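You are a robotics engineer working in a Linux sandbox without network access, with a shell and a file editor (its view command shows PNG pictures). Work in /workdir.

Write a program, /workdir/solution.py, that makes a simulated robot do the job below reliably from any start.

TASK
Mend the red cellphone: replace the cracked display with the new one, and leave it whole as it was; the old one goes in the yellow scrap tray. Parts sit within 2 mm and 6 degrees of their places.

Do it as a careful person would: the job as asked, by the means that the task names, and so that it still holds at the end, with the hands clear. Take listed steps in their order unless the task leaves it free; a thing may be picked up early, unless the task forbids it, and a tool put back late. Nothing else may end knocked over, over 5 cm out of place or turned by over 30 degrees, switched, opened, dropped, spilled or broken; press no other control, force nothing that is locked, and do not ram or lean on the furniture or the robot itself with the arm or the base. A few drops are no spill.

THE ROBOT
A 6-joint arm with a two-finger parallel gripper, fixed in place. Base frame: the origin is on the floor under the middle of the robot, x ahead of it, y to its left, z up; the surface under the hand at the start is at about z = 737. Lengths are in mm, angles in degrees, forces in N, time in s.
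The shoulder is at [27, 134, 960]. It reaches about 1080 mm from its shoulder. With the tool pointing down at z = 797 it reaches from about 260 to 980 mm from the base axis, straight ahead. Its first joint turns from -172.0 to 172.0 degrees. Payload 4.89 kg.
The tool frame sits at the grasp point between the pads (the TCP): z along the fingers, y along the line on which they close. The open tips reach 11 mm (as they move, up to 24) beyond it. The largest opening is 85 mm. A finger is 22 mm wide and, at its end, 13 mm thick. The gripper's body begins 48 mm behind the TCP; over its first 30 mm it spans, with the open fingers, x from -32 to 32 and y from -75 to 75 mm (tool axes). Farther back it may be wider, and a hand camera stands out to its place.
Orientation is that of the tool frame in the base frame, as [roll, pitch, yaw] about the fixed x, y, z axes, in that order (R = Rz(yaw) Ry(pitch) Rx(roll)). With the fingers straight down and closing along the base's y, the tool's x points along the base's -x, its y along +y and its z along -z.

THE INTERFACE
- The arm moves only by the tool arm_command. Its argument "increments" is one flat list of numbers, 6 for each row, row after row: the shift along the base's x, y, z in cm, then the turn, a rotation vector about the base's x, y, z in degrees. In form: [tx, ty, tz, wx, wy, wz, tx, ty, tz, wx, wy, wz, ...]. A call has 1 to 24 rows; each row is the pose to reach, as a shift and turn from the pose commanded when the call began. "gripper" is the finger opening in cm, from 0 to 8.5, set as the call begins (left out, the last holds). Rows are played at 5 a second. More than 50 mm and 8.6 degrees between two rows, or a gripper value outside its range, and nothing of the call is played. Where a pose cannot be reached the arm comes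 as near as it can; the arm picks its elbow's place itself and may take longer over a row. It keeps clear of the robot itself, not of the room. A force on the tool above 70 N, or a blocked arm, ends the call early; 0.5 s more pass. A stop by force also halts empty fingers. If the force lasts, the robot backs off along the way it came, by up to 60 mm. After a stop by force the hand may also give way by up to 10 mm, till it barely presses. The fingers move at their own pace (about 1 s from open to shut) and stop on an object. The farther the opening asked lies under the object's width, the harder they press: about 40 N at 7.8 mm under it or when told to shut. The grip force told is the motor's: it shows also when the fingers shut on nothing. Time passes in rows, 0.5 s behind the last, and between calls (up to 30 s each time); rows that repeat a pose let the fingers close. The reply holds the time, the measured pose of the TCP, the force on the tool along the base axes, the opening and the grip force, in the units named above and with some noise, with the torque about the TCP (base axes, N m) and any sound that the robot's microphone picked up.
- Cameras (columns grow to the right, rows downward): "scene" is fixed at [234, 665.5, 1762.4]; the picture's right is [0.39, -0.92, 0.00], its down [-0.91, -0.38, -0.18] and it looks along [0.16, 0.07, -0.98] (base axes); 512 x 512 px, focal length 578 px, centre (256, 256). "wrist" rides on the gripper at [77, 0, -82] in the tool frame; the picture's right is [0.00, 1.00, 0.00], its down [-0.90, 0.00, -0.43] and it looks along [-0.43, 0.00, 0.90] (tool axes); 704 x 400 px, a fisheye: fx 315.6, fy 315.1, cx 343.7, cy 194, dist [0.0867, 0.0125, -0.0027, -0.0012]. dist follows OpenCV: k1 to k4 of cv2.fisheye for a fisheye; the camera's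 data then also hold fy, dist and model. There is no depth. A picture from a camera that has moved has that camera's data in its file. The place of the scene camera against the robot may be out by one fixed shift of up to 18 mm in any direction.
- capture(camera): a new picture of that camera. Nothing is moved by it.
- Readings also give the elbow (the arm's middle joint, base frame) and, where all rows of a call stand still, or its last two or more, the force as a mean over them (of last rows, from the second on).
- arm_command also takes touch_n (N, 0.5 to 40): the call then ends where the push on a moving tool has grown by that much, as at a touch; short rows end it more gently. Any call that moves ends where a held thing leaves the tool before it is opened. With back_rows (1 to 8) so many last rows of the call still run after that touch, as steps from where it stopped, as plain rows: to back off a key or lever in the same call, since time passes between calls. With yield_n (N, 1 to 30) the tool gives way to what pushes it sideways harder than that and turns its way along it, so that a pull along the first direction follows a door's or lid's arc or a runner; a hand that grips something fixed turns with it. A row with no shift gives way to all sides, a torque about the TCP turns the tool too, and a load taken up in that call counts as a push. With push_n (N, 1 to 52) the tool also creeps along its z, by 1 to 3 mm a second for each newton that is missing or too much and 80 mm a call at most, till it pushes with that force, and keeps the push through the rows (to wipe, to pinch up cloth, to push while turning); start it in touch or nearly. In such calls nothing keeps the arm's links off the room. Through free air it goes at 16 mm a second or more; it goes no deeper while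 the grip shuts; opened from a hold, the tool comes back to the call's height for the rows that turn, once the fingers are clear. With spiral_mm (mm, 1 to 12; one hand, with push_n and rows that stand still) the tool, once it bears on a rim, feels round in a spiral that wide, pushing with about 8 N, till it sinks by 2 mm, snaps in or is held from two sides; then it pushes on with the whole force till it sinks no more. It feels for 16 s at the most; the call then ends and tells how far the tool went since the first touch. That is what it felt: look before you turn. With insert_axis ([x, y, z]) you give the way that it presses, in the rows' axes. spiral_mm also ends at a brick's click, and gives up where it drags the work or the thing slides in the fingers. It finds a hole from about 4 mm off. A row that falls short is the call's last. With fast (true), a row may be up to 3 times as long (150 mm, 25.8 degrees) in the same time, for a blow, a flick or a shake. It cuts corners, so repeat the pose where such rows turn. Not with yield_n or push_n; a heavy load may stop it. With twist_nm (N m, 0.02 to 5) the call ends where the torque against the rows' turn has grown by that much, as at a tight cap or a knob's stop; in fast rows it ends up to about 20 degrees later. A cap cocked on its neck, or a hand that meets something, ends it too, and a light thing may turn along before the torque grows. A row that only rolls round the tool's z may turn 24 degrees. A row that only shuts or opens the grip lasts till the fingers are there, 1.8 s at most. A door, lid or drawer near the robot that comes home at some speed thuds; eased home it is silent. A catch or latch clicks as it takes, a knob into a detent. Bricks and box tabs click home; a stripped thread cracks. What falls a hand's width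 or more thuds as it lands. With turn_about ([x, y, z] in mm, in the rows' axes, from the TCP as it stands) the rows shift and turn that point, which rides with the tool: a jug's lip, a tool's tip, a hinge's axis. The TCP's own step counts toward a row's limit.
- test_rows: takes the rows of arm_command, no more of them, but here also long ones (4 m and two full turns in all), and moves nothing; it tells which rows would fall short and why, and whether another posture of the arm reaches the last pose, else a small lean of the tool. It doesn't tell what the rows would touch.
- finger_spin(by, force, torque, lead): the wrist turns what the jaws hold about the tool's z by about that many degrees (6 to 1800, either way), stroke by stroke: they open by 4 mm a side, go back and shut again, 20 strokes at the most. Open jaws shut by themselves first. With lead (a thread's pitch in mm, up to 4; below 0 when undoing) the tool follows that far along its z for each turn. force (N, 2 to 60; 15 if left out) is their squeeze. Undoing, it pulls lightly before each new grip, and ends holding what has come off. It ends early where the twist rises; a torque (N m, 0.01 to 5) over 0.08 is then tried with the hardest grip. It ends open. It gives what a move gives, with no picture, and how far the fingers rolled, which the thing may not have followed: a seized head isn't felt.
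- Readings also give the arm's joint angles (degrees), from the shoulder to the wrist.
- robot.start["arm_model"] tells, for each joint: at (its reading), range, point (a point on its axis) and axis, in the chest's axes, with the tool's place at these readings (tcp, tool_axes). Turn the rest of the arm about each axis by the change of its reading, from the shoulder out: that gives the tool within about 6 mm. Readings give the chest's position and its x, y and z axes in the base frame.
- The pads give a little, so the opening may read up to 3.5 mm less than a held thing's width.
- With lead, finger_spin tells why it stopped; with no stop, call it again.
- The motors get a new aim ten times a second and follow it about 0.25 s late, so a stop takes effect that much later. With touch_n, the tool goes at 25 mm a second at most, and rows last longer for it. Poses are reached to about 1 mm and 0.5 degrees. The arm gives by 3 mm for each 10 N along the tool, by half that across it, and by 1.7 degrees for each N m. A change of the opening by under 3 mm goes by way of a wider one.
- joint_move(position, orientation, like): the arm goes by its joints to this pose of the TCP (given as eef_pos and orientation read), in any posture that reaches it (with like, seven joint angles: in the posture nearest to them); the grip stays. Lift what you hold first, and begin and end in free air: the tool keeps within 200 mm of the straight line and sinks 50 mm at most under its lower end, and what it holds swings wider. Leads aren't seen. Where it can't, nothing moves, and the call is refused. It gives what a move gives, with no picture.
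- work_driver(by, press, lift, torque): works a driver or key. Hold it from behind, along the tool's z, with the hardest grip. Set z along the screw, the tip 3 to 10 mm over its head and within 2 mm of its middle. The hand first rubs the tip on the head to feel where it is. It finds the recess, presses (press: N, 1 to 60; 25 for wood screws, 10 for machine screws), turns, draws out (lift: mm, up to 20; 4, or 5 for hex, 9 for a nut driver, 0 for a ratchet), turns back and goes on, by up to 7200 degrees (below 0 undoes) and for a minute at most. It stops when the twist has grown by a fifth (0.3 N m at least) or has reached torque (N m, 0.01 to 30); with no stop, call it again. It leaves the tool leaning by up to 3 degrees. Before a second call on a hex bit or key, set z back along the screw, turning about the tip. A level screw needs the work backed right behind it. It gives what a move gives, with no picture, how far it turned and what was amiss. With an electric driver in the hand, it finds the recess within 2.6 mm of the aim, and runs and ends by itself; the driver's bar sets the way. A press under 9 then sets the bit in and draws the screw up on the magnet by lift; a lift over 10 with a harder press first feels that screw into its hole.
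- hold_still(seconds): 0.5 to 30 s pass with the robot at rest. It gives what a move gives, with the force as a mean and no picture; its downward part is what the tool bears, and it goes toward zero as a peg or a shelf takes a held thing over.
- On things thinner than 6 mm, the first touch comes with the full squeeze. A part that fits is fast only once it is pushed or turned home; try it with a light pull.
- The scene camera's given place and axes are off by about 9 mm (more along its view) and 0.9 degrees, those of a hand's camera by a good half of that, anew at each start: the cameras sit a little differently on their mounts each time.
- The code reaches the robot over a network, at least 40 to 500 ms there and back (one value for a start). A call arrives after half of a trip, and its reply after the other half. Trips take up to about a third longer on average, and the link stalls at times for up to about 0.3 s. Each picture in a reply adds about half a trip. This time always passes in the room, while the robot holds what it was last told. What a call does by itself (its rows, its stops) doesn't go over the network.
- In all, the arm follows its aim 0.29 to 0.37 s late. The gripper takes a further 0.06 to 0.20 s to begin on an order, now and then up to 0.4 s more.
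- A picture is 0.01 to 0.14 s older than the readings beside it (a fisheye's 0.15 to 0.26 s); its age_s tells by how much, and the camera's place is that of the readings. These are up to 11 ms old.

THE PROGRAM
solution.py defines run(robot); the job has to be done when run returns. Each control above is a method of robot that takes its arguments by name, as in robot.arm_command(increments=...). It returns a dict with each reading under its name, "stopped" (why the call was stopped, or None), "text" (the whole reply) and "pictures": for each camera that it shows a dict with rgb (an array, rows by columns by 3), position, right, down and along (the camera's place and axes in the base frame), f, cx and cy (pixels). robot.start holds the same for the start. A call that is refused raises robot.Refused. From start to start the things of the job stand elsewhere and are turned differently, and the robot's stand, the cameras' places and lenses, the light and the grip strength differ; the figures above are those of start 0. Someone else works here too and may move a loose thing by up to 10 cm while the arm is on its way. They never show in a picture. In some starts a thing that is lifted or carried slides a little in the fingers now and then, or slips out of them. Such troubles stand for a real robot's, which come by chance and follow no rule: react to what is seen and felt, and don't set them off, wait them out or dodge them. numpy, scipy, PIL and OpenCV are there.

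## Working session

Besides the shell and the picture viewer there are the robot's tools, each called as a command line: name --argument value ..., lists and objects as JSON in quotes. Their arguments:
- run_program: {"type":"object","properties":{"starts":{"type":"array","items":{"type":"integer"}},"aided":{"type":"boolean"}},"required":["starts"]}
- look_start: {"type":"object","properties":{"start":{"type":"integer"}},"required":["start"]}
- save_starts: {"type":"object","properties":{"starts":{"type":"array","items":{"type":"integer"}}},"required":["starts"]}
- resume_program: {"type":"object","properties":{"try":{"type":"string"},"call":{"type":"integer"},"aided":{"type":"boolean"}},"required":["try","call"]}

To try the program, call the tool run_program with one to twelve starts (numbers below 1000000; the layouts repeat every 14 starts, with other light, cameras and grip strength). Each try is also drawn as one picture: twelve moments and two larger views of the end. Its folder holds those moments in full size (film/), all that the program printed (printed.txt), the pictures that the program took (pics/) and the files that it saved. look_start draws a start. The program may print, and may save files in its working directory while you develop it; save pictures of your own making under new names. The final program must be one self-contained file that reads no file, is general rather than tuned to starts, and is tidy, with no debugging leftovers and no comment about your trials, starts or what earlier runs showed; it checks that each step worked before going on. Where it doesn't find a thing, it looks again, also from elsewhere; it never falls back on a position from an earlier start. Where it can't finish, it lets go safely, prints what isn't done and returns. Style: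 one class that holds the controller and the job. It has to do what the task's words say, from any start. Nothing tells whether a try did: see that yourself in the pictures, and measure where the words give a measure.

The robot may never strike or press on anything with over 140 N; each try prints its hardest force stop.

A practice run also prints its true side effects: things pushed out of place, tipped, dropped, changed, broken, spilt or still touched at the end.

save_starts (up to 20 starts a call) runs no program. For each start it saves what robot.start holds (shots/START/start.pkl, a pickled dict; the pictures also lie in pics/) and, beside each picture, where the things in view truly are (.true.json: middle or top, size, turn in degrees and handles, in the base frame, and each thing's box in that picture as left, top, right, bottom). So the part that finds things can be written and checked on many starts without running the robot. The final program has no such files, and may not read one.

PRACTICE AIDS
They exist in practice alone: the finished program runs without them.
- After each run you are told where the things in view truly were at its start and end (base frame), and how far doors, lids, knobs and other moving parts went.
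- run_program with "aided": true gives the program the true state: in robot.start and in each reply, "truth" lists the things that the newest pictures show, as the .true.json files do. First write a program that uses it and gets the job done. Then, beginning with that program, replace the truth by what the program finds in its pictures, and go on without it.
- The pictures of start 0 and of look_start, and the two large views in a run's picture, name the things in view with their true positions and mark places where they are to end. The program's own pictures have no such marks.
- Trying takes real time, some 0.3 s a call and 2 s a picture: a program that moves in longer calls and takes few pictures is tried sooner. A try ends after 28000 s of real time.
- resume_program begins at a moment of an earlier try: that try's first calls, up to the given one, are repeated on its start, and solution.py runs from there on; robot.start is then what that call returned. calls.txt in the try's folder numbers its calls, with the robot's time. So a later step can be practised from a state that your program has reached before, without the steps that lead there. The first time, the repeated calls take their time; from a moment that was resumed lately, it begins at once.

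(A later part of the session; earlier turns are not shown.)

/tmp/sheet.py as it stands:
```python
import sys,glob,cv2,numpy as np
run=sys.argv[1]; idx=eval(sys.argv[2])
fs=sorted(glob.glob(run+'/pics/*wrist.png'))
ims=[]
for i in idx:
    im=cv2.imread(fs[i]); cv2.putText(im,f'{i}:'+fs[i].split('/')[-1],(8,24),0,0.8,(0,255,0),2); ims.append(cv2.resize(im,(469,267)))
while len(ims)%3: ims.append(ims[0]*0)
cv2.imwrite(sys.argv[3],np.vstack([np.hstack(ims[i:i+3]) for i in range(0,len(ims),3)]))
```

View /tmp/s120.png

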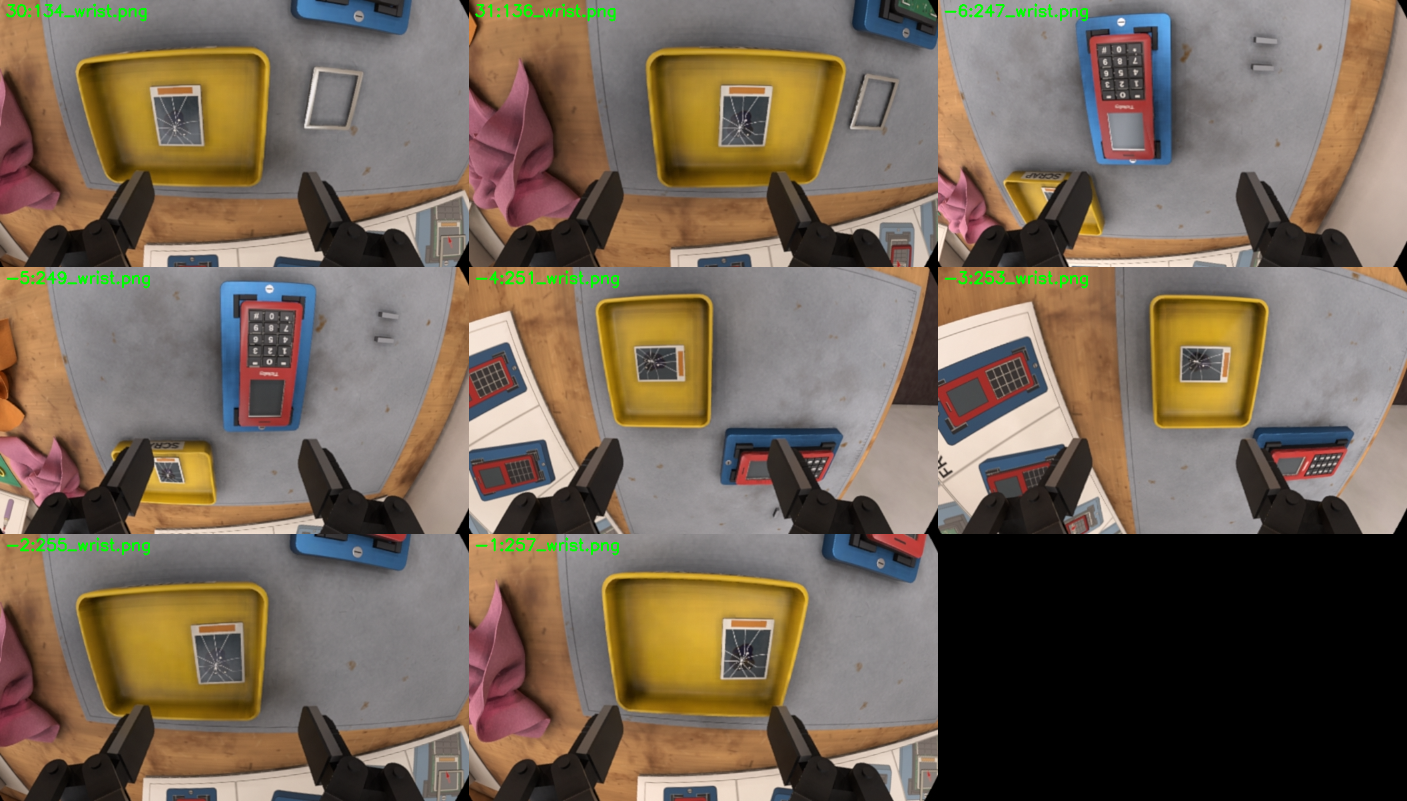

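View /tmp/s118.png

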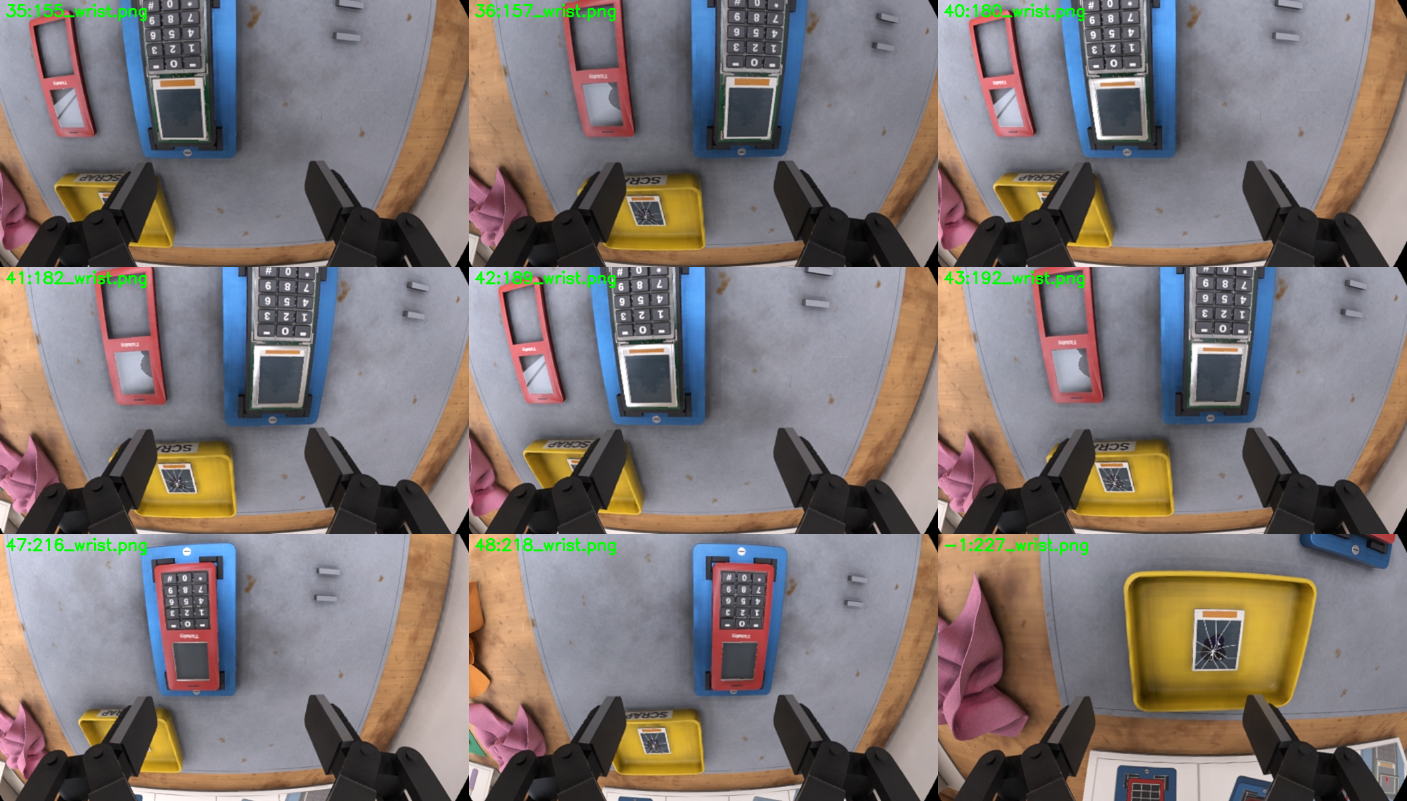

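run_program --starts '[2126,3127,4128,5129,6130,7131,8132,9133,10134,11135,12136,13137]'

```text
start 2126: the program ran to its end; ended at 324 s after 224 calls; force stops 0; side effects: none; picture: runs/032_start2126/film.png
truly, at the start (base frame, mm): keypad middle [323.0, 700.0, 762.0], turned -90.0 degrees; new display middle [317.0, 826.0, 746.0], turned -115.0 degrees; cellphone body middle [350.0, 700.0, 756.0], turned -90.0 degrees; red front shell middle [350.0, 700.0, 762.0], turned -90.0 degrees; cracked display middle [375.0, 700.0, 761.0], turned -90.0 degrees; scrap top [489.0, 622.0, 741.0], turned -82.0 degrees; orange cloth middle [349.0, 309.0, 749.0]
truly, at the end (base frame, mm): keypad middle [323.0, 700.0, 762.0], turned -90.0 degrees; new display middle [375.0, 700.0, 761.0], turned -90.0 degrees; cellphone body middle [350.0, 700.0, 756.0], turned -90.0 degrees; display bezel middle [375.0, 700.0, 761.0], turned -90.0 degrees; red front shell middle [350.0, 700.0, 762.0], turned -90.0 degrees; cracked display middle [489.0, 622.0, 742.0], turned -82.0 degrees; scrap top [489.0, 622.0, 741.0], turned -82.0 degrees; yellow scrap tray middle [489.0, 622.0, 749.0], turned -82.0 degrees; leaflet middle [742.0, 665.0, 868.0], turned -95.0 degrees; pink cloth middle [534.0, 363.0, 752.0]; orange cloth middle [349.0, 309.0, 749.0]; yellow neck ring middle [552.0, 193.0, 740.0], turned -90.0 degrees
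The phone is mended and the cracked display is in the tray.

start 3127: the program ran to its end; ended at 478 s after 312 calls; force stops 0; side effects: none; picture: runs/032_start3127/film.png
truly, at the start (base frame, mm): keypad middle [323.0, 700.0, 762.0], turned -90.0 degrees; new display middle [305.0, 818.0, 746.0], turned -99.0 degrees; cellphone body middle [350.0, 700.0, 756.0], turned -90.0 degrees; red front shell middle [350.0, 700.0, 762.0], turned -90.0 degrees; cracked display middle [375.0, 700.0, 761.0], turned -90.0 degrees; scrap top [482.0, 568.0, 741.0], turned -78.0 degrees
truly, at the end (base frame, mm): keypad middle [323.0, 700.0, 762.0], turned -90.0 degrees; new display middle [375.0, 700.0, 761.0], turned -90.0 degrees; cellphone body middle [350.0, 700.0, 756.0], turned -90.0 degrees; red front shell middle [350.0, 700.0, 762.0], turned -90.0 degrees; cracked display middle [479.0, 568.0, 742.0], turned 10.0 degrees; scrap top [482.0, 568.0, 741.0], turned -78.0 degrees; yellow scrap tray middle [482.0, 568.0, 749.0], turned -78.0 degrees; leaflet middle [735.0, 715.0, 868.0], turned -78.0 degrees; pink cloth middle [533.0, 363.0, 752.0]; orange cloth middle [349.0, 309.0, 749.0]
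take the cracked display out: the cracked display slipped out of the fingers
take the cracked display out: something is in the way
The phone is mended and the cracked display is in the tray.

start 4128: the program ran to its end; ended at 402 s after 216 calls; force stops 0; side effects: none; picture: runs/032_start4128/film.png
truly, at the start (base frame, mm): keypad middle [323.0, 700.0, 762.0], turned -90.0 degrees; new display middle [317.0, 826.0, 746.0], turned -115.0 degrees; cellphone body middle [350.0, 700.0, 756.0], turned -90.0 degrees; red front shell middle [350.0, 700.0, 762.0], turned -90.0 degrees; cracked display middle [375.0, 700.0, 761.0], turned -90.0 degrees; scrap top [489.0, 622.0, 741.0], turned -82.0 degrees; orange cloth middle [349.0, 309.0, 749.0]; yellow scrap tray middle [489.0, 622.0, 749.0], turned -82.0 degrees; pink cloth middle [533.0, 363.0, 752.0]
truly, at the end (base frame, mm): keypad middle [323.0, 700.0, 762.0], turned -90.0 degrees; new display middle [375.0, 700.0, 761.0], turned -90.0 degrees; cellphone body middle [350.0, 700.0, 756.0], turned -90.0 degrees; display bezel middle [375.0, 700.0, 761.0], turned -90.0 degrees; red front shell middle [350.0, 700.0, 762.0], turned -90.0 degrees; cracked display middle [489.0, 622.0, 742.0], turned -82.0 degrees; scrap top [489.0, 622.0, 741.0], turned -82.0 degrees; yellow scrap tray middle [489.0, 622.0, 749.0], turned -82.0 degrees; leaflet middle [742.0, 665.0, 868.0], turned -95.0 degrees; pink cloth middle [533.0, 363.0, 752.0]; orange cloth middle [349.0, 309.0, 749.0]; yellow neck ring middle [552.0, 193.0, 740.0], turned -90.0 degrees
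The phone is mended and the cracked display is in the tray.

start 5129: the program ran to its end; ended at 387 s after 224 calls; force stops 0; side effects: none; picture: runs/032_start5129/film.png
truly, at the start (base frame, mm): keypad middle [323.0, 700.0, 762.0], turned -90.0 degrees; new display middle [306.0, 818.0, 746.0], turned -99.0 degrees; cellphone body middle [350.0, 700.0, 756.0], turned -90.0 degrees; red front shell middle [350.0, 700.0, 762.0], turned -90.0 degrees; cracked display middle [375.0, 700.0, 761.0], turned -90.0 degrees; scrap top [482.0, 568.0, 741.0], turned -78.0 degrees; orange cloth middle [349.0, 309.0, 749.0]; yellow scrap tray middle [482.0, 568.0, 749.0], turned -78.0 degrees; pink cloth middle [534.0, 363.0, 752.0]
truly, at the end (base frame, mm): keypad middle [324.0, 700.0, 762.0], turned -90.0 degrees; new display middle [375.0, 700.0, 761.0], turned -90.0 degrees; cellphone body middle [350.0, 700.0, 756.0], turned -90.0 degrees; display bezel middle [375.0, 700.0, 761.0], turned -90.0 degrees; red front shell middle [350.0, 700.0, 762.0], turned -90.0 degrees; cracked display middle [482.0, 568.0, 742.0], turned -78.0 degrees; scrap top [482.0, 568.0, 741.0], turned -78.0 degrees; yellow scrap tray middle [482.0, 568.0, 749.0], turned -78.0 degrees; pink cloth middle [534.0, 363.0, 752.0]; leaflet middle [736.0, 715.0, 868.0], turned -78.0 degrees; orange cloth middle [349.0, 309.0, 749.0]; yellow neck ring middle [552.0, 193.0, 740.0], turned -90.0 degrees; mist pump middle [555.0, 115.0, 749.0], turned 174.0 degrees
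The phone is mended and the cracked display is in the tray.

start 6130: the program ran to its end; ended at 412 s after 247 calls; force stops 0; side effects: none; picture: runs/032_start6130/film.png
truly, at the start (base frame, mm): keypad middle [323.0, 700.0, 762.0], turned -90.0 degrees; new display middle [317.0, 826.0, 746.0], turned -115.0 degrees; cellphone body middle [350.0, 700.0, 756.0], turned -90.0 degrees; display bezel middle [375.0, 700.0, 761.0], turned -90.0 degrees; red front shell middle [350.0, 700.0, 762.0], turned -90.0 degrees; cracked display middle [375.0, 700.0, 761.0], turned -90.0 degrees; scrap top [489.0, 622.0, 741.0], turned -82.0 degrees; mist pump middle [555.0, 115.0, 749.0], turned 174.0 degrees; orange cloth middle [349.0, 309.0, 749.0]; yellow neck ring middle [552.0, 193.0, 740.0], turned -90.0 degrees; purple bottle middle [552.0, 25.0, 787.0], turned -90.0 degrees; pink cloth middle [534.0, 363.0, 752.0]; leaflet middle [724.0, 25.0, 868.0], turned -90.0 degrees
truly, at the end (base frame, mm): keypad middle [324.0, 700.0, 762.0], turned -90.0 degrees; new display middle [375.0, 700.0, 761.0], turned -90.0 degrees; cellphone body middle [350.0, 700.0, 756.0], turned -90.0 degrees; display bezel middle [375.0, 700.0, 761.0], turned -90.0 degrees; red front shell middle [350.0, 700.0, 762.0], turned -90.0 degrees; cracked display middle [489.0, 622.0, 742.0], turned -82.0 degrees; scrap top [489.0, 622.0, 741.0], turned -82.0 degrees; yellow scrap tray middle [489.0, 622.0, 749.0], turned -82.0 degrees; leaflet middle [742.0, 665.0, 868.0], turned -95.0 degrees; pink cloth middle [534.0, 363.0, 752.0]; orange cloth middle [349.0, 309.0, 749.0]; yellow neck ring middle [552.0, 193.0, 740.0], turned -90.0 degrees
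The phone is mended and the cracked display is in the tray.

start 7131: the program ran to its end; ended at 398 s after 236 calls; force stops 0; side effects: none; picture: runs/032_start7131/film.png
truly, at the start (base frame, mm): keypad middle [323.0, 700.0, 762.0], turned -90.0 degrees; new display middle [306.0, 818.0, 746.0], turned -99.0 degrees; cellphone body middle [350.0, 700.0, 756.0], turned -90.0 degrees; red front shell middle [350.0, 700.0, 762.0], turned -90.0 degrees; cracked display middle [375.0, 700.0, 761.0], turned -90.0 degrees; scrap top [482.0, 568.0, 741.0], turned -78.0 degrees
truly, at the end (base frame, mm): keypad middle [323.0, 700.0, 762.0], turned -90.0 degrees; new display middle [375.0, 700.0, 761.0], turned -90.0 degrees; cellphone body middle [350.0, 700.0, 756.0], turned -90.0 degrees; display bezel middle [375.0, 700.0, 761.0], turned -90.0 degrees; red front shell middle [350.0, 700.0, 762.0], turned -91.0 degrees; cracked display middle [482.0, 569.0, 742.0], turned -79.0 degrees; scrap top [482.0, 568.0, 741.0], turned -78.0 degrees; yellow scrap tray middle [482.0, 568.0, 749.0], turned -78.0 degrees; pink cloth middle [534.0, 363.0, 752.0]; leaflet middle [736.0, 715.0, 868.0], turned -78.0 degrees; orange cloth middle [349.0, 309.0, 749.0]; yellow neck ring middle [552.0, 193.0, 740.0], turned -90.0 degrees; mist pump middle [555.0, 115.0, 749.0], turned 174.0 degrees
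The phone is mended and the cracked display is in the tray.

start 8132: the program ran to its end; ended at 349 s after 226 calls; force stops 0; side effects: none; picture: runs/032_start8132/film.png
truly, at the start (base frame, mm): keypad middle [323.0, 700.0, 762.0], turned -90.0 degrees; new display middle [317.0, 826.0, 746.0], turned -115.0 degrees; cellphone body middle [350.0, 700.0, 756.0], turned -90.0 degrees; display bezel middle [375.0, 700.0, 761.0], turned -90.0 degrees; red front shell middle [350.0, 700.0, 762.0], turned -90.0 degrees; cracked display middle [375.0, 700.0, 761.0], turned -90.0 degrees; scrap top [489.0, 622.0, 741.0], turned -82.0 degrees; orange cloth middle [349.0, 309.0, 749.0]; pink cloth middle [534.0, 363.0, 752.0]; yellow neck ring middle [552.0, 193.0, 740.0], turned -90.0 degrees; mist pump middle [555.0, 115.0, 749.0], turned 174.0 degrees; purple bottle middle [552.0, 25.0, 787.0], turned -90.0 degrees; leaflet middle [724.0, 25.0, 868.0], turned -90.0 degrees
truly, at the end (base frame, mm): keypad middle [323.0, 700.0, 762.0], turned -90.0 degrees; new display middle [375.0, 700.0, 761.0], turned -90.0 degrees; cellphone body middle [350.0, 700.0, 756.0], turned -90.0 degrees; display bezel middle [375.0, 700.0, 761.0], turned -90.0 degrees; red front shell middle [350.0, 700.0, 762.0], turned -90.0 degrees; cracked display middle [489.0, 622.0, 742.0], turned -82.0 degrees; scrap top [489.0, 622.0, 741.0], turned -82.0 degrees; yellow scrap tray middle [489.0, 622.0, 749.0], turned -82.0 degrees; leaflet middle [742.0, 665.0, 868.0], turned -95.0 degrees; pink cloth middle [534.0, 363.0, 752.0]; orange cloth middle [349.0, 309.0, 749.0]; yellow neck ring middle [552.0, 193.0, 740.0], turned -90.0 degrees
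The phone is mended and the cracked display is in the tray.

start 9133: the program ran to its end; ended at 431 s after 218 calls; force stops 0; side effects: none; picture: runs/032_start9133/film.png
truly, at the start (base frame, mm): keypad middle [323.0, 700.0, 762.0], turned -90.0 degrees; new display middle [305.0, 818.0, 746.0], turned -99.0 degrees; cellphone body middle [350.0, 700.0, 756.0], turned -90.0 degrees; red front shell middle [350.0, 700.0, 762.0], turned -90.0 degrees; cracked display middle [375.0, 700.0, 761.0], turned -90.0 degrees; scrap top [482.0, 568.0, 741.0], turned -78.0 degrees
truly, at the end (base frame, mm): keypad middle [323.0, 700.0, 762.0], turned -90.0 degrees; new display middle [374.0, 700.0, 761.0], turned -90.0 degrees; cellphone body middle [350.0, 700.0, 756.0], turned -90.0 degrees; display bezel middle [375.0, 700.0, 761.0], turned -90.0 degrees; red front shell middle [350.0, 700.0, 762.0], turned -90.0 degrees; cracked display middle [482.0, 569.0, 742.0], turned -78.0 degrees; scrap top [482.0, 568.0, 741.0], turned -78.0 degrees; yellow scrap tray middle [482.0, 568.0, 749.0], turned -78.0 degrees; pink cloth middle [533.0, 363.0, 752.0]; leaflet middle [735.0, 715.0, 868.0], turned -78.0 degrees; orange cloth middle [349.0, 309.0, 749.0]; yellow neck ring middle [552.0, 193.0, 740.0], turned -90.0 degrees; mist pump middle [555.0, 116.0, 749.0], turned 174.0 degrees
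The phone is mended and the cracked display is in the tray.

start 10134: the program ran to its end; ended at 345 s after 227 calls; force stops 0; side effects: none; picture: runs/032_start10134/film.png
truly, at the start (base frame, mm): keypad middle [323.0, 700.0, 762.0], turned -90.0 degrees; new display middle [317.0, 826.0, 746.0], turned -115.0 degrees; cellphone body middle [350.0, 700.0, 756.0], turned -90.0 degrees; red front shell middle [350.0, 700.0, 762.0], turned -90.0 degrees; cracked display middle [375.0, 700.0, 761.0], turned -90.0 degrees; scrap top [489.0, 622.0, 741.0], turned -82.0 degrees; yellow scrap tray middle [489.0, 622.0, 749.0], turned -82.0 degrees; orange cloth middle [349.0, 309.0, 749.0]; pink cloth middle [533.0, 363.0, 752.0]
truly, at the end (base frame, mm): keypad middle [323.0, 700.0, 762.0], turned -90.0 degrees; new display middle [374.0, 700.0, 761.0], turned -90.0 degrees; cellphone body middle [350.0, 700.0, 756.0], turned -90.0 degrees; display bezel middle [375.0, 700.0, 761.0], turned -90.0 degrees; red front shell middle [350.0, 700.0, 762.0], turned -90.0 degrees; cracked display middle [488.0, 621.0, 742.0], turned -82.0 degrees; scrap top [489.0, 622.0, 741.0], turned -82.0 degrees; yellow scrap tray middle [489.0, 622.0, 749.0], turned -82.0 degrees; leaflet middle [742.0, 665.0, 868.0], turned -95.0 degrees; pink cloth middle [533.0, 363.0, 752.0]; orange cloth middle [349.0, 309.0, 749.0]; yellow neck ring middle [552.0, 193.0, 740.0], turned -90.0 degrees
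The phone is mended and the cracked display is in the tray.

start 11135: the program ran to its end; ended at 360 s after 222 calls; force stops 0; side effects: none; picture: runs/032_start11135/film.png
truly, at the start (base frame, mm): keypad middle [323.0, 700.0, 762.0], turned -90.0 degrees; new display middle [306.0, 818.0, 746.0], turned -99.0 degrees; cellphone body middle [350.0, 700.0, 756.0], turned -90.0 degrees; red front shell middle [350.0, 700.0, 762.0], turned -90.0 degrees; cracked display middle [375.0, 700.0, 761.0], turned -90.0 degrees; scrap top [482.0, 568.0, 741.0], turned -78.0 degrees
truly, at the end (base frame, mm): keypad middle [323.0, 700.0, 762.0], turned -90.0 degrees; new display middle [375.0, 700.0, 761.0], turned -90.0 degrees; cellphone body middle [350.0, 700.0, 756.0], turned -90.0 degrees; display bezel middle [375.0, 700.0, 761.0], turned -90.0 degrees; red front shell middle [350.0, 700.0, 762.0], turned -90.0 degrees; cracked display middle [482.0, 568.0, 742.0], turned -78.0 degrees; scrap top [482.0, 568.0, 741.0], turned -78.0 degrees; yellow scrap tray middle [482.0, 568.0, 749.0], turned -78.0 degrees; pink cloth middle [534.0, 363.0, 752.0]; leaflet middle [736.0, 715.0, 868.0], turned -78.0 degrees; orange cloth middle [349.0, 309.0, 749.0]; yellow neck ring middle [552.0, 193.0, 740.0], turned -90.0 degrees; mist pump middle [555.0, 115.0, 749.0], turned 174.0 degrees
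The phone is mended and the cracked display is in the tray.

start 12136: the program ran to its end; ended at 337 s after 219 calls; force stops 0; side effects: none; picture: runs/032_start12136/film.png
truly, at the start (base frame, mm): keypad middle [323.0, 700.0, 762.0], turned -90.0 degrees; new display middle [317.0, 826.0, 746.0], turned -115.0 degrees; cellphone body middle [350.0, 700.0, 756.0], turned -90.0 degrees; display bezel middle [375.0, 700.0, 761.0], turned -90.0 degrees; red front shell middle [350.0, 700.0, 762.0], turned -90.0 degrees; cracked display middle [375.0, 700.0, 761.0], turned -90.0 degrees; scrap top [489.0, 622.0, 741.0], turned -82.0 degrees; mist pump middle [555.0, 115.0, 749.0], turned 174.0 degrees; purple bottle middle [552.0, 25.0, 787.0], turned -90.0 degrees; yellow neck ring middle [552.0, 193.0, 740.0], turned -90.0 degrees; leaflet middle [724.0, 25.0, 868.0], turned -90.0 degrees; pink cloth middle [534.0, 363.0, 752.0]; orange cloth middle [349.0, 309.0, 749.0]
truly, at the end (base frame, mm): keypad middle [323.0, 700.0, 762.0], turned -90.0 degrees; new display middle [375.0, 700.0, 761.0], turned -90.0 degrees; cellphone body middle [350.0, 700.0, 756.0], turned -90.0 degrees; display bezel middle [375.0, 700.0, 761.0], turned -90.0 degrees; red front shell middle [350.0, 700.0, 762.0], turned -90.0 degrees; cracked display middle [488.0, 622.0, 742.0], turned -82.0 degrees; scrap top [489.0, 622.0, 741.0], turned -82.0 degrees; yellow scrap tray middle [489.0, 622.0, 749.0], turned -82.0 degrees; leaflet middle [742.0, 665.0, 868.0], turned -95.0 degrees; pink cloth middle [534.0, 363.0, 752.0]; orange cloth middle [349.0, 309.0, 749.0]; yellow neck ring middle [552.0, 193.0, 740.0], turned -90.0 degrees
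The phone is mended and the cracked display is in the tray.

start 13137: the program ran to its end; ended at 397 s after 235 calls; force stops 0; side effects: none; picture: runs/032_start13137/film.png
truly, at the start (base frame, mm): keypad middle [323.0, 700.0, 762.0], turned -90.0 degrees; new display middle [306.0, 818.0, 746.0], turned -99.0 degrees; cellphone body middle [350.0, 700.0, 756.0], turned -90.0 degrees; red front shell middle [350.0, 700.0, 762.0], turned -90.0 degrees; cracked display middle [375.0, 700.0, 761.0], turned -90.0 degrees; scrap top [482.0, 568.0, 741.0], turned -78.0 degrees; pink cloth middle [534.0, 363.0, 752.0]; orange cloth middle [349.0, 309.0, 749.0]; yellow scrap tray middle [482.0, 568.0, 749.0], turned -78.0 degrees; yellow neck ring middle [552.0, 193.0, 740.0], turned -90.0 degrees; mist pump middle [555.0, 115.0, 749.0], turned 174.0 degrees
truly, at the end (base frame, mm): keypad middle [324.0, 700.0, 762.0], turned -90.0 degrees; new display middle [375.0, 700.0, 761.0], turned -90.0 degrees; cellphone body middle [350.0, 700.0, 756.0], turned -90.0 degrees; display bezel middle [375.0, 700.0, 761.0], turned -90.0 degrees; red front shell middle [350.0, 700.0, 762.0], turned -90.0 degrees; cracked display middle [482.0, 568.0, 742.0], turned -79.0 degrees; scrap top [482.0, 568.0, 741.0], turned -78.0 degrees; yellow scrap tray middle [482.0, 568.0, 749.0], turned -78.0 degrees; pink cloth middle [534.0, 363.0, 752.0]; leaflet middle [736.0, 715.0, 868.0], turned -78.0 degrees; orange cloth middle [349.0, 309.0, 749.0]; yellow neck ring middle [552.0, 193.0, 740.0], turned -90.0 degrees; mist pump middle [555.0, 115.0, 749.0], turned 174.0 degrees
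The phone is mended and the cracked display is in the tray.
```

run_program --starts '[1400,1401,1402,1403,1404,1406,1407,1408,1409,1410,1411,1413]'

```text
start 1400: the program ran to its end; ended at 326 s after 224 calls; force stops 0; side effects: none; picture: runs/033_start1400/film.png
truly, at the start (base frame, mm): keypad middle [323.0, 700.0, 762.0], turned -90.0 degrees; new display middle [278.0, 832.0, 743.0], turned -77.0 degrees; cellphone body middle [350.0, 700.0, 756.0], turned -90.0 degrees; display bezel middle [375.0, 700.0, 761.0], turned -90.0 degrees; red front shell middle [350.0, 700.0, 762.0], turned -90.0 degrees; cracked display middle [375.0, 700.0, 761.0], turned -90.0 degrees; scrap top [452.0, 572.0, 741.0], turned -85.0 degrees; pink cloth middle [534.0, 363.0, 752.0]; yellow neck ring middle [552.0, 193.0, 740.0], turned -90.0 degrees; mist pump middle [555.0, 115.0, 749.0], turned 174.0 degrees; orange cloth middle [349.0, 309.0, 749.0]; purple bottle middle [552.0, 25.0, 787.0], turned -90.0 degrees; leaflet middle [724.0, 25.0, 868.0], turned -90.0 degrees
truly, at the end (base frame, mm): keypad middle [323.0, 700.0, 762.0], turned -90.0 degrees; new display middle [375.0, 700.0, 761.0], turned -90.0 degrees; cellphone body middle [350.0, 700.0, 756.0], turned -90.0 degrees; display bezel middle [375.0, 700.0, 761.0], turned -90.0 degrees; red front shell middle [350.0, 700.0, 762.0], turned -90.0 degrees; cracked display middle [453.0, 571.0, 742.0], turned -85.0 degrees; scrap top [452.0, 572.0, 741.0], turned -85.0 degrees; yellow scrap tray middle [452.0, 572.0, 749.0], turned -85.0 degrees; pink cloth middle [534.0, 363.0, 752.0]; orange cloth middle [349.0, 309.0, 749.0]; leaflet middle [765.0, 693.0, 868.0],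 turned -91.0 degrees; yellow neck ring middle [552.0, 193.0, 740.0], turned -90.0 degrees; mist pump middle [555.0, 115.0, 749.0], turned 174.0 degrees
The phone is mended and the cracked display is in the tray.

start 1401: the program ran to its end; ended at 369 s after 258 calls; force stops 0; side effects: none; picture: runs/033_start1401/film.png
truly, at the start (base frame, mm): keypad middle [323.0, 700.0, 762.0], turned -90.0 degrees; new display middle [274.0, 821.0, 742.0], turned -90.0 degrees; cellphone body middle [350.0, 700.0, 756.0], turned -90.0 degrees; red front shell middle [350.0, 700.0, 762.0], turned -90.0 degrees; cracked display middle [375.0, 700.0, 761.0], turned -90.0 degrees; scrap top [476.0, 581.0, 741.0], turned -73.0 degrees; yellow scrap tray middle [476.0, 581.0, 749.0], turned -73.0 degrees; orange cloth middle [349.0, 309.0, 749.0]; pink cloth middle [534.0, 363.0, 752.0]
truly, at the end (base frame, mm): keypad middle [323.0, 700.0, 762.0], turned -90.0 degrees; new display middle [375.0, 700.0, 761.0], turned -90.0 degrees; cellphone body middle [350.0, 700.0, 756.0], turned -90.0 degrees; display bezel middle [375.0, 700.0, 761.0], turned -90.0 degrees; red front shell middle [350.0, 700.0, 762.0], turned -90.0 degrees; cracked display middle [475.0, 581.0, 742.0], turned -73.0 degrees; scrap top [476.0, 581.0, 741.0], turned -73.0 degrees; yellow scrap tray middle [476.0, 581.0, 749.0], turned -73.0 degrees; pink cloth middle [534.0, 363.0, 752.0]; leaflet middle [739.0, 716.0, 868.0], turned -93.0 degrees; orange cloth middle [349.0, 309.0, 749.0]; yellow neck ring middle [552.0, 193.0, 740.0], turned -90.0 degrees
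The phone is mended and the cracked display is in the tray.

start 1402: the program ran to its end; ended at 343 s after 204 calls; force stops 0; side effects: none; picture: runs/033_start1402/film.png
truly, at the start (base frame, mm): keypad middle [323.0, 700.0, 762.0], turned -90.0 degrees; new display middle [324.0, 808.0, 744.0], turned -53.0 degrees; cellphone body middle [350.0, 700.0, 756.0], turned -90.0 degrees; red front shell middle [350.0, 700.0, 762.0], turned -90.0 degrees; cracked display middle [375.0, 700.0, 761.0], turned -90.0 degrees; scrap top [402.0, 580.0, 741.0], turned -105.0 degrees; orange cloth middle [349.0, 309.0, 749.0]; pink cloth middle [533.0, 363.0, 752.0]; yellow scrap tray middle [402.0, 580.0, 749.0], turned -105.0 degrees; yellow neck ring middle [552.0, 193.0, 740.0], turned -90.0 degrees
truly, at the end (base frame, mm): keypad middle [323.0, 700.0, 762.0], turned -90.0 degrees; new display middle [374.0, 700.0, 761.0], turned -90.0 degrees; cellphone body middle [350.0, 700.0, 756.0], turned -90.0 degrees; display bezel middle [375.0, 700.0, 761.0], turned -90.0 degrees; red front shell middle [350.0, 700.0, 762.0], turned -90.0 degrees; cracked display middle [402.0, 580.0, 742.0], turned -105.0 degrees; scrap top [402.0, 580.0, 741.0], turned -105.0 degrees; yellow scrap tray middle [402.0, 580.0, 749.0], turned -105.0 degrees; pink cloth middle [533.0, 363.0, 752.0]; orange cloth middle [349.0, 309.0, 749.0]; leaflet middle [764.0, 719.0, 868.0], turned -88.0 degrees; yellow neck ring middle [552.0, 193.0, 740.0], turned -90.0 degrees
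The phone is mended and the cracked display is in the tray.

start 1403: the program ran to its end; ended at 297 s after 205 calls; force stops 0; side effects: none; picture: runs/033_start1403/film.png
truly, at the start (base frame, mm): keypad middle [323.0, 700.0, 762.0], turned -90.0 degrees; new display middle [325.0, 829.0, 745.0], turned -90.0 degrees; cellphone body middle [350.0, 700.0, 756.0], turned -90.0 degrees; red front shell middle [350.0, 700.0, 762.0], turned -90.0 degrees; cracked display middle [375.0, 700.0, 761.0], turned -90.0 degrees; scrap top [346.0, 565.0, 741.0], turned -96.0 degrees; yellow scrap tray middle [346.0, 565.0, 749.0], turned -96.0 degrees; orange cloth middle [349.0, 309.0, 749.0]; pink cloth middle [534.0, 363.0, 752.0]
truly, at the end (base frame, mm): keypad middle [323.0, 700.0, 762.0], turned -90.0 degrees; new display middle [375.0, 700.0, 761.0], turned -90.0 degrees; cellphone body middle [350.0, 700.0, 756.0], turned -90.0 degrees; display bezel middle [375.0, 700.0, 761.0], turned -90.0 degrees; red front shell middle [350.0, 700.0, 762.0], turned -90.0 degrees; cracked display middle [345.0, 564.0, 742.0], turned -96.0 degrees; scrap top [346.0, 565.0, 741.0], turned -96.0 degrees; yellow scrap tray middle [346.0, 565.0, 749.0], turned -96.0 degrees; orange cloth middle [349.0, 309.0, 749.0]; pink cloth middle [534.0, 363.0, 752.0]; leaflet middle [731.0, 678.0, 868.0], turned -79.0 degrees; yellow neck ring middle [552.0, 193.0, 740.0], turned -90.0 degrees
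The phone is mended and the cracked display is in the tray.

start 1404: the program ran to its end; ended at 370 s after 231 calls; force stops 0; side effects: none; picture: runs/033_start1404/film.png
truly, at the start (base frame, mm): keypad middle [323.0, 700.0, 762.0], turned -90.0 degrees; new display middle [312.0, 844.0, 743.0], turned -100.0 degrees; cellphone body middle [350.0, 700.0, 756.0], turned -90.0 degrees; red front shell middle [350.0, 700.0, 762.0], turned -90.0 degrees; cracked display middle [375.0, 700.0, 761.0], turned -90.0 degrees; scrap top [492.0, 609.0, 741.0], turned -88.0 degrees; orange cloth middle [349.0, 309.0, 749.0]; pink cloth middle [533.0, 363.0, 752.0]; yellow scrap tray middle [492.0, 609.0, 749.0], turned -88.0 degrees
truly, at the end (base frame, mm): keypad middle [323.0, 700.0, 762.0], turned -90.0 degrees; new display middle [374.0, 701.0, 761.0], turned -90.0 degrees; cellphone body middle [350.0, 700.0, 756.0], turned -90.0 degrees; display bezel middle [375.0, 700.0, 761.0], turned -90.0 degrees; red front shell middle [350.0, 700.0, 762.0], turned -90.0 degrees; cracked display middle [491.0, 609.0, 742.0], turned -88.0 degrees; scrap top [492.0, 609.0, 741.0], turned -88.0 degrees; yellow scrap tray middle [492.0, 609.0, 749.0], turned -88.0 degrees; leaflet middle [703.0, 688.0, 868.0], turned -94.0 degrees; pink cloth middle [533.0, 363.0, 752.0]; orange cloth middle [349.0, 309.0, 749.0]; yellow neck ring middle [552.0, 193.0, 740.0], turned -90.0 degrees
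The phone is mended and the cracked display is in the tray.

start 1406: the program ran to its end; ended at 346 s after 226 calls; force stops 0; side effects: none; picture: runs/033_start1406/film.png
truly, at the start (base frame, mm): keypad middle [323.0, 700.0, 762.0], turned -90.0 degrees; new display middle [281.0, 838.0, 743.0], turned -60.0 degrees; cellphone body middle [350.0, 700.0, 756.0], turned -90.0 degrees; red front shell middle [350.0, 700.0, 762.0], turned -90.0 degrees; cracked display middle [375.0, 700.0, 761.0], turned -90.0 degrees; scrap top [495.0, 609.0, 741.0], turned -86.0 degrees; orange cloth middle [349.0, 309.0, 749.0]; yellow scrap tray middle [495.0, 609.0, 749.0], turned -86.0 degrees
truly, at the end (base frame, mm): keypad middle [323.0, 700.0, 762.0], turned -90.0 degrees; new display middle [375.0, 700.0, 761.0], turned -90.0 degrees; cellphone body middle [350.0, 700.0, 756.0], turned -90.0 degrees; display bezel middle [375.0, 700.0, 761.0], turned -90.0 degrees; red front shell middle [350.0, 700.0, 762.0], turned -90.0 degrees; cracked display middle [495.0, 609.0, 742.0], turned -86.0 degrees; scrap top [495.0, 609.0, 741.0], turned -86.0 degrees; yellow scrap tray middle [495.0, 609.0, 749.0], turned -86.0 degrees; leaflet middle [713.0, 712.0, 868.0], turned -90.0 degrees; pink cloth middle [534.0, 363.0, 752.0]; orange cloth middle [349.0, 309.0, 749.0]; yellow neck ring middle [552.0, 193.0, 740.0], turned -90.0 degrees
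The phone is mended and the cracked display is in the tray.

start 1407: the program ran to its end; ended at 368 s after 230 calls; force stops 0; side effects: none; picture: runs/033_start1407/film.png
truly, at the start (base frame, mm): keypad middle [323.0, 700.0, 762.0], turned -90.0 degrees; new display middle [322.0, 822.0, 746.0], turned -92.0 degrees; cellphone body middle [350.0, 700.0, 756.0], turned -90.0 degrees; red front shell middle [350.0, 700.0, 762.0], turned -90.0 degrees; cracked display middle [375.0, 700.0, 761.0], turned -90.0 degrees; scrap top [480.0, 598.0, 741.0], turned -83.0 degrees; orange cloth middle [349.0, 309.0, 749.0]; yellow scrap tray middle [480.0, 598.0, 749.0], turned -83.0 degrees
truly, at the end (base frame, mm): keypad middle [324.0, 700.0, 762.0], turned -90.0 degrees; new display middle [375.0, 700.0, 761.0], turned -90.0 degrees; cellphone body middle [350.0, 700.0, 756.0], turned -90.0 degrees; display bezel middle [375.0, 700.0, 761.0], turned -90.0 degrees; red front shell middle [350.0, 700.0, 762.0], turned -90.0 degrees; cracked display middle [479.0, 598.0, 742.0], turned -83.0 degrees; scrap top [480.0, 598.0, 741.0], turned -83.0 degrees; yellow scrap tray middle [480.0, 598.0, 749.0], turned -83.0 degrees; pink cloth middle [534.0, 363.0, 752.0]; leaflet middle [779.0, 664.0, 868.0], turned -89.0 degrees; orange cloth middle [349.0, 309.0, 749.0]; yellow neck ring middle [552.0, 193.0, 740.0], turned -90.0 degrees
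The phone is mended and the cracked display is in the tray.

start 1408: the program ran to its end; ended at 402 s after 240 calls; force stops 0; side effects: none; picture: runs/033_start1408/film.png
truly, at the start (base frame, mm): keypad middle [323.0, 700.0, 762.0], turned -90.0 degrees; new display middle [334.0, 815.0, 744.0], turned -118.0 degrees; cellphone body middle [350.0, 700.0, 756.0], turned -90.0 degrees; red front shell middle [350.0, 700.0, 762.0], turned -90.0 degrees; cracked display middle [375.0, 700.0, 761.0], turned -90.0 degrees; scrap top [490.0, 587.0, 741.0], turned -88.0 degrees; orange cloth middle [349.0, 309.0, 749.0]; yellow scrap tray middle [490.0, 587.0, 749.0], turned -88.0 degrees
truly, at the end (base frame, mm): keypad middle [323.0, 700.0, 762.0], turned -90.0 degrees; new display middle [375.0, 700.0, 761.0], turned -90.0 degrees; cellphone body middle [350.0, 700.0, 756.0], turned -90.0 degrees; display bezel middle [375.0, 700.0, 761.0], turned -90.0 degrees; red front shell middle [350.0, 700.0, 762.0], turned -90.0 degrees; cracked display middle [490.0, 587.0, 742.0], turned -88.0 degrees; scrap top [490.0, 587.0, 741.0], turned -88.0 degrees; yellow scrap tray middle [490.0, 587.0, 749.0], turned -88.0 degrees; pink cloth middle [534.0, 363.0, 752.0]; leaflet middle [712.0, 752.0, 868.0], turned -80.0 degrees; orange cloth middle [349.0, 309.0, 749.0]; yellow neck ring middle [552.0, 193.0, 740.0], turned -90.0 degrees
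The phone is mended and the cracked display is in the tray.

start 1409: the program ran to its end; ended at 372 s after 223 calls; force stops 0; side effects: none; picture: runs/033_start1409/film.png
truly, at the start (base frame, mm): keypad middle [323.0, 700.0, 762.0], turned -90.0 degrees; new display middle [312.0, 831.0, 746.0], turned -89.0 degrees; cellphone body middle [350.0, 700.0, 756.0], turned -90.0 degrees; display bezel middle [375.0, 700.0, 761.0], turned -90.0 degrees; red front shell middle [350.0, 700.0, 762.0], turned -90.0 degrees; cracked display middle [375.0, 700.0, 761.0], turned -90.0 degrees; scrap top [338.0, 587.0, 741.0], turned -78.0 degrees; orange cloth middle [349.0, 309.0, 749.0]; yellow scrap tray middle [338.0, 587.0, 749.0], turned -78.0 degrees; pink cloth middle [533.0, 363.0, 752.0]; mist pump middle [555.0, 116.0, 749.0], turned 174.0 degrees
truly, at the end (base frame, mm): keypad middle [323.0, 700.0, 762.0], turned -90.0 degrees; new display middle [375.0, 700.0, 761.0], turned -90.0 degrees; cellphone body middle [350.0, 700.0, 756.0], turned -90.0 degrees; display bezel middle [375.0, 700.0, 761.0], turned -90.0 degrees; red front shell middle [350.0, 700.0, 762.0], turned -90.0 degrees; cracked display middle [337.0, 587.0, 742.0], turned -78.0 degrees; scrap top [338.0, 587.0, 741.0], turned -78.0 degrees; yellow scrap tray middle [338.0, 587.0, 749.0], turned -78.0 degrees; orange cloth middle [349.0, 309.0, 749.0]; pink cloth middle [533.0, 363.0, 752.0]; leaflet middle [765.0, 710.0, 868.0], turned -90.0 degrees
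The phone is mended and the cracked display is in the tray.

start 1410: the program ran to its end; ended at 426 s after 269 calls; force stops 0; side effects: none; picture: runs/033_start1410/film.png
truly, at the start (base frame, mm): keypad middle [323.0, 700.0, 762.0], turned -90.0 degrees; new display middle [313.0, 818.0, 746.0], turned -103.0 degrees; cellphone body middle [350.0, 700.0, 756.0], turned -90.0 degrees; display bezel middle [375.0, 700.0, 761.0], turned -90.0 degrees; red front shell middle [350.0, 700.0, 762.0], turned -90.0 degrees; cracked display middle [375.0, 700.0, 761.0], turned -90.0 degrees; scrap top [496.0, 575.0, 741.0], turned -100.0 degrees; mist pump middle [555.0, 115.0, 749.0], turned 174.0 degrees; yellow neck ring middle [552.0, 193.0, 740.0], turned -90.0 degrees; pink cloth middle [534.0, 363.0, 752.0]; purple bottle middle [552.0, 25.0, 787.0], turned -90.0 degrees; orange cloth middle [349.0, 309.0, 749.0]; leaflet middle [724.0, 25.0, 868.0], turned -90.0 degrees
truly, at the end (base frame, mm): keypad middle [323.0, 700.0, 762.0], turned -90.0 degrees; new display middle [375.0, 700.0, 761.0], turned -90.0 degrees; cellphone body middle [350.0, 700.0, 756.0], turned -90.0 degrees; display bezel middle [375.0, 700.0, 761.0], turned -90.0 degrees; red front shell middle [350.0, 700.0, 762.0], turned -90.0 degrees; cracked display middle [496.0, 575.0, 742.0], turned -100.0 degrees; scrap top [496.0, 575.0, 741.0], turned -100.0 degrees; yellow scrap tray middle [496.0, 575.0, 749.0], turned -100.0 degrees; pink cloth middle [534.0, 363.0, 752.0]; leaflet middle [717.0, 688.0, 868.0], turned -91.0 degrees; orange cloth middle [349.0, 309.0, 749.0]; yellow neck ring middle [552.0, 193.0, 740.0], turned -90.0 degrees; mist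 pump middle [555.0, 115.0, 749.0], turned 174.0 degrees
fit the new display: the new display slipped out of the fingers
The phone is mended and the cracked display is in the tray.

start 1411: the program ran to its end; ended at 340 s after 212 calls; force stops 0; side effects: none; picture: runs/033_start1411/film.png
truly, at the start (base frame, mm): keypad middle [323.0, 700.0, 762.0], turned -90.0 degrees; new display middle [312.0, 811.0, 745.0], turned -117.0 degrees; cellphone body middle [350.0, 700.0, 756.0], turned -90.0 degrees; display bezel middle [375.0, 700.0, 761.0], turned -90.0 degrees; red front shell middle [350.0, 700.0, 762.0], turned -90.0 degrees; cracked display middle [375.0, 700.0, 761.0], turned -90.0 degrees; scrap top [492.0, 622.0, 741.0], turned -89.0 degrees; pink cloth middle [534.0, 363.0, 752.0]; orange cloth middle [349.0, 309.0, 749.0]; yellow scrap tray middle [492.0, 622.0, 749.0], turned -89.0 degrees; yellow neck ring middle [552.0, 193.0, 740.0], turned -90.0 degrees; mist pump middle [555.0, 115.0, 749.0], turned 174.0 degrees; leaflet middle [744.0, 631.0, 868.0], turned -98.0 degrees
truly, at the end (base frame, mm): keypad middle [323.0, 700.0, 762.0], turned -90.0 degrees; new display middle [375.0, 700.0, 761.0], turned -90.0 degrees; cellphone body middle [350.0, 700.0, 756.0], turned -90.0 degrees; display bezel middle [375.0, 700.0, 761.0], turned -90.0 degrees; red front shell middle [350.0, 700.0, 762.0], turned -90.0 degrees; cracked display middle [492.0, 622.0, 742.0], turned -89.0 degrees; scrap top [492.0, 622.0, 741.0], turned -89.0 degrees; yellow scrap tray middle [492.0, 622.0, 749.0], turned -89.0 degrees; leaflet middle [744.0, 631.0, 868.0], turned -98.0 degrees; pink cloth middle [534.0, 363.0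, 752.0]; orange cloth middle [349.0, 309.0, 749.0]; yellow neck ring middle [552.0, 193.0, 740.0], turned -90.0 degrees
The phone is mended and the cracked display is in the tray.

start 1413: the program ran to its end; ended at 345 s after 217 calls; force stops 0; side effects: none; picture: runs/033_start1413/film.png
truly, at the start (base frame, mm): keypad middle [323.0, 700.0, 762.0], turned -90.0 degrees; new display middle [287.0, 826.0, 744.0], turned -60.0 degrees; cellphone body middle [350.0, 700.0, 756.0], turned -90.0 degrees; red front shell middle [350.0, 700.0, 762.0], turned -90.0 degrees; cracked display middle [375.0, 700.0, 761.0], turned -90.0 degrees; scrap top [492.0, 664.0, 741.0], turned -101.0 degrees; orange cloth middle [349.0, 309.0, 749.0]; pink cloth middle [534.0, 363.0, 752.0]; yellow scrap tray middle [492.0, 664.0, 749.0], turned -101.0 degrees
truly, at the end (base frame, mm): keypad middle [323.0, 700.0, 762.0], turned -90.0 degrees; new display middle [375.0, 700.0, 761.0], turned -90.0 degrees; cellphone body middle [350.0, 700.0, 756.0], turned -90.0 degrees; display bezel middle [375.0, 700.0, 761.0], turned -90.0 degrees; red front shell middle [350.0, 700.0, 762.0], turned -90.0 degrees; cracked display middle [493.0, 664.0, 742.0], turned -101.0 degrees; scrap top [492.0, 664.0, 741.0], turned -101.0 degrees; yellow scrap tray middle [492.0, 664.0, 749.0], turned -101.0 degrees; leaflet middle [719.0, 752.0, 868.0], turned -90.0 degrees; pink cloth middle [534.0, 363.0, 752.0]; orange cloth middle [349.0, 309.0, 749.0]
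The phone is mended and the cracked display is in the tray.
```

```bash
cd /workdir && python /tmp/sheet.py runs/032_start3127 "[-13,-12,-11,-9,-6,-1]" /tmp/a.png; python /tmp/sheet.py runs/030_start105 "[-13,-12,-11,-9,-6,-1]" /tmp/b.png; python -c "
import cv2,numpy as np
cv2.imwrite('/tmp/ab.png',np.vstack([cv2.imread('/tmp/a.png'),cv2.imread('/tmp/b.png')]))"
```

```text
(no output)
```

View /tmp/ab.png

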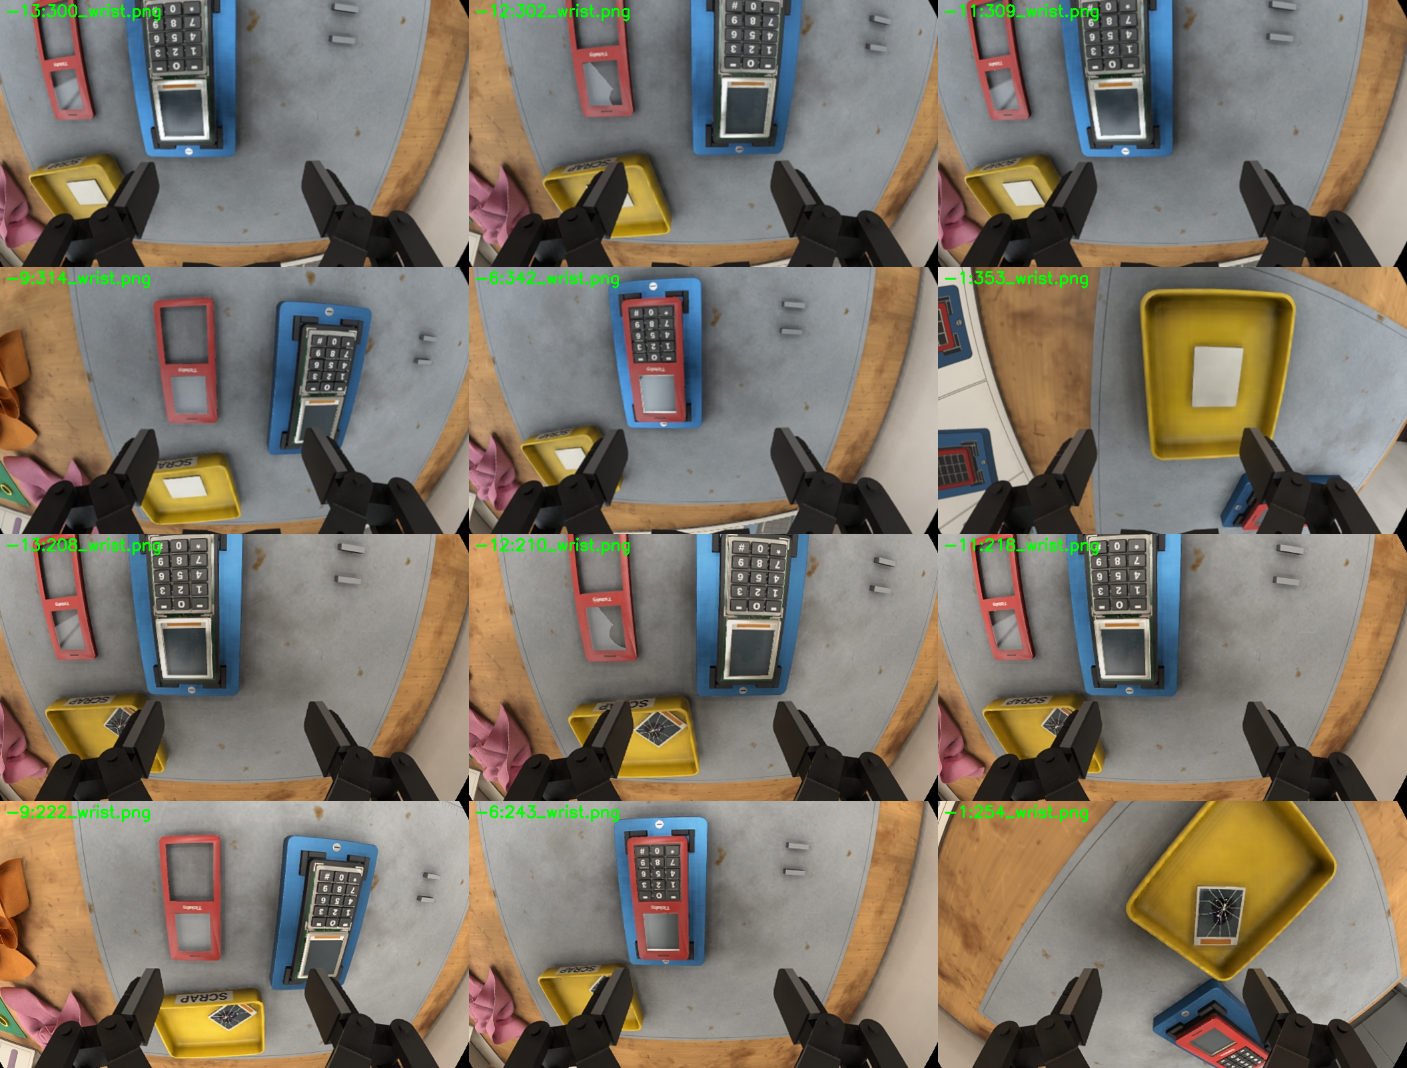

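```bash
cd /workdir && for d in runs/03[0-3]_start*; do cmp -s $d/solution.py solution.py || echo DIFF $d; done; ls -d runs/03[0-3]_start* | wc -l; grep -l "is mended" runs/03[0-3]_start*/printed.txt | wc -l; grep -v "is mended" runs/03[0-3]_start*/printed.txt; grep -nE "open\(|truth|pickle|imwrite" solution.py
```

```text
48
48
runs/030_start102/printed.txt:take the cracked display out: the cracked display slipped out of the fingers
runs/030_start102/printed.txt:take the cracked display out: something is in the way
runs/030_start102/printed.txt:take the cracked display out: the fingers did not get down beside the cracked display
runs/030_start102/printed.txt:take the cracked display out: the cracked display slipped out of the fingers
runs/030_start105/printed.txt:take the cracked display out: the cracked display slipped out of the fingers
runs/030_start108/printed.txt:fit the front shell: the fingers missed the front shell
runs/031_start117/printed.txt:fit the new display: the new display slipped out of the fingers
runs/031_start122/printed.txt:fit the new display: the new display slipped out of the fingers
runs/031_start122/printed.txt:fit the new display: the fingers did not get down beside the new display
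runs/031_start123/printed.txt:fit the front shell: the fingers did not get down beside the front shell
runs/032_start3127/printed.txt:take the cracked display out: the cracked display slipped out of the fingers
runs/032_start3127/printed.txt:take the cracked display out: something is in the way
runs/033_start1410/printed.txt:fit the new display: the new display slipped out of the fingers
```

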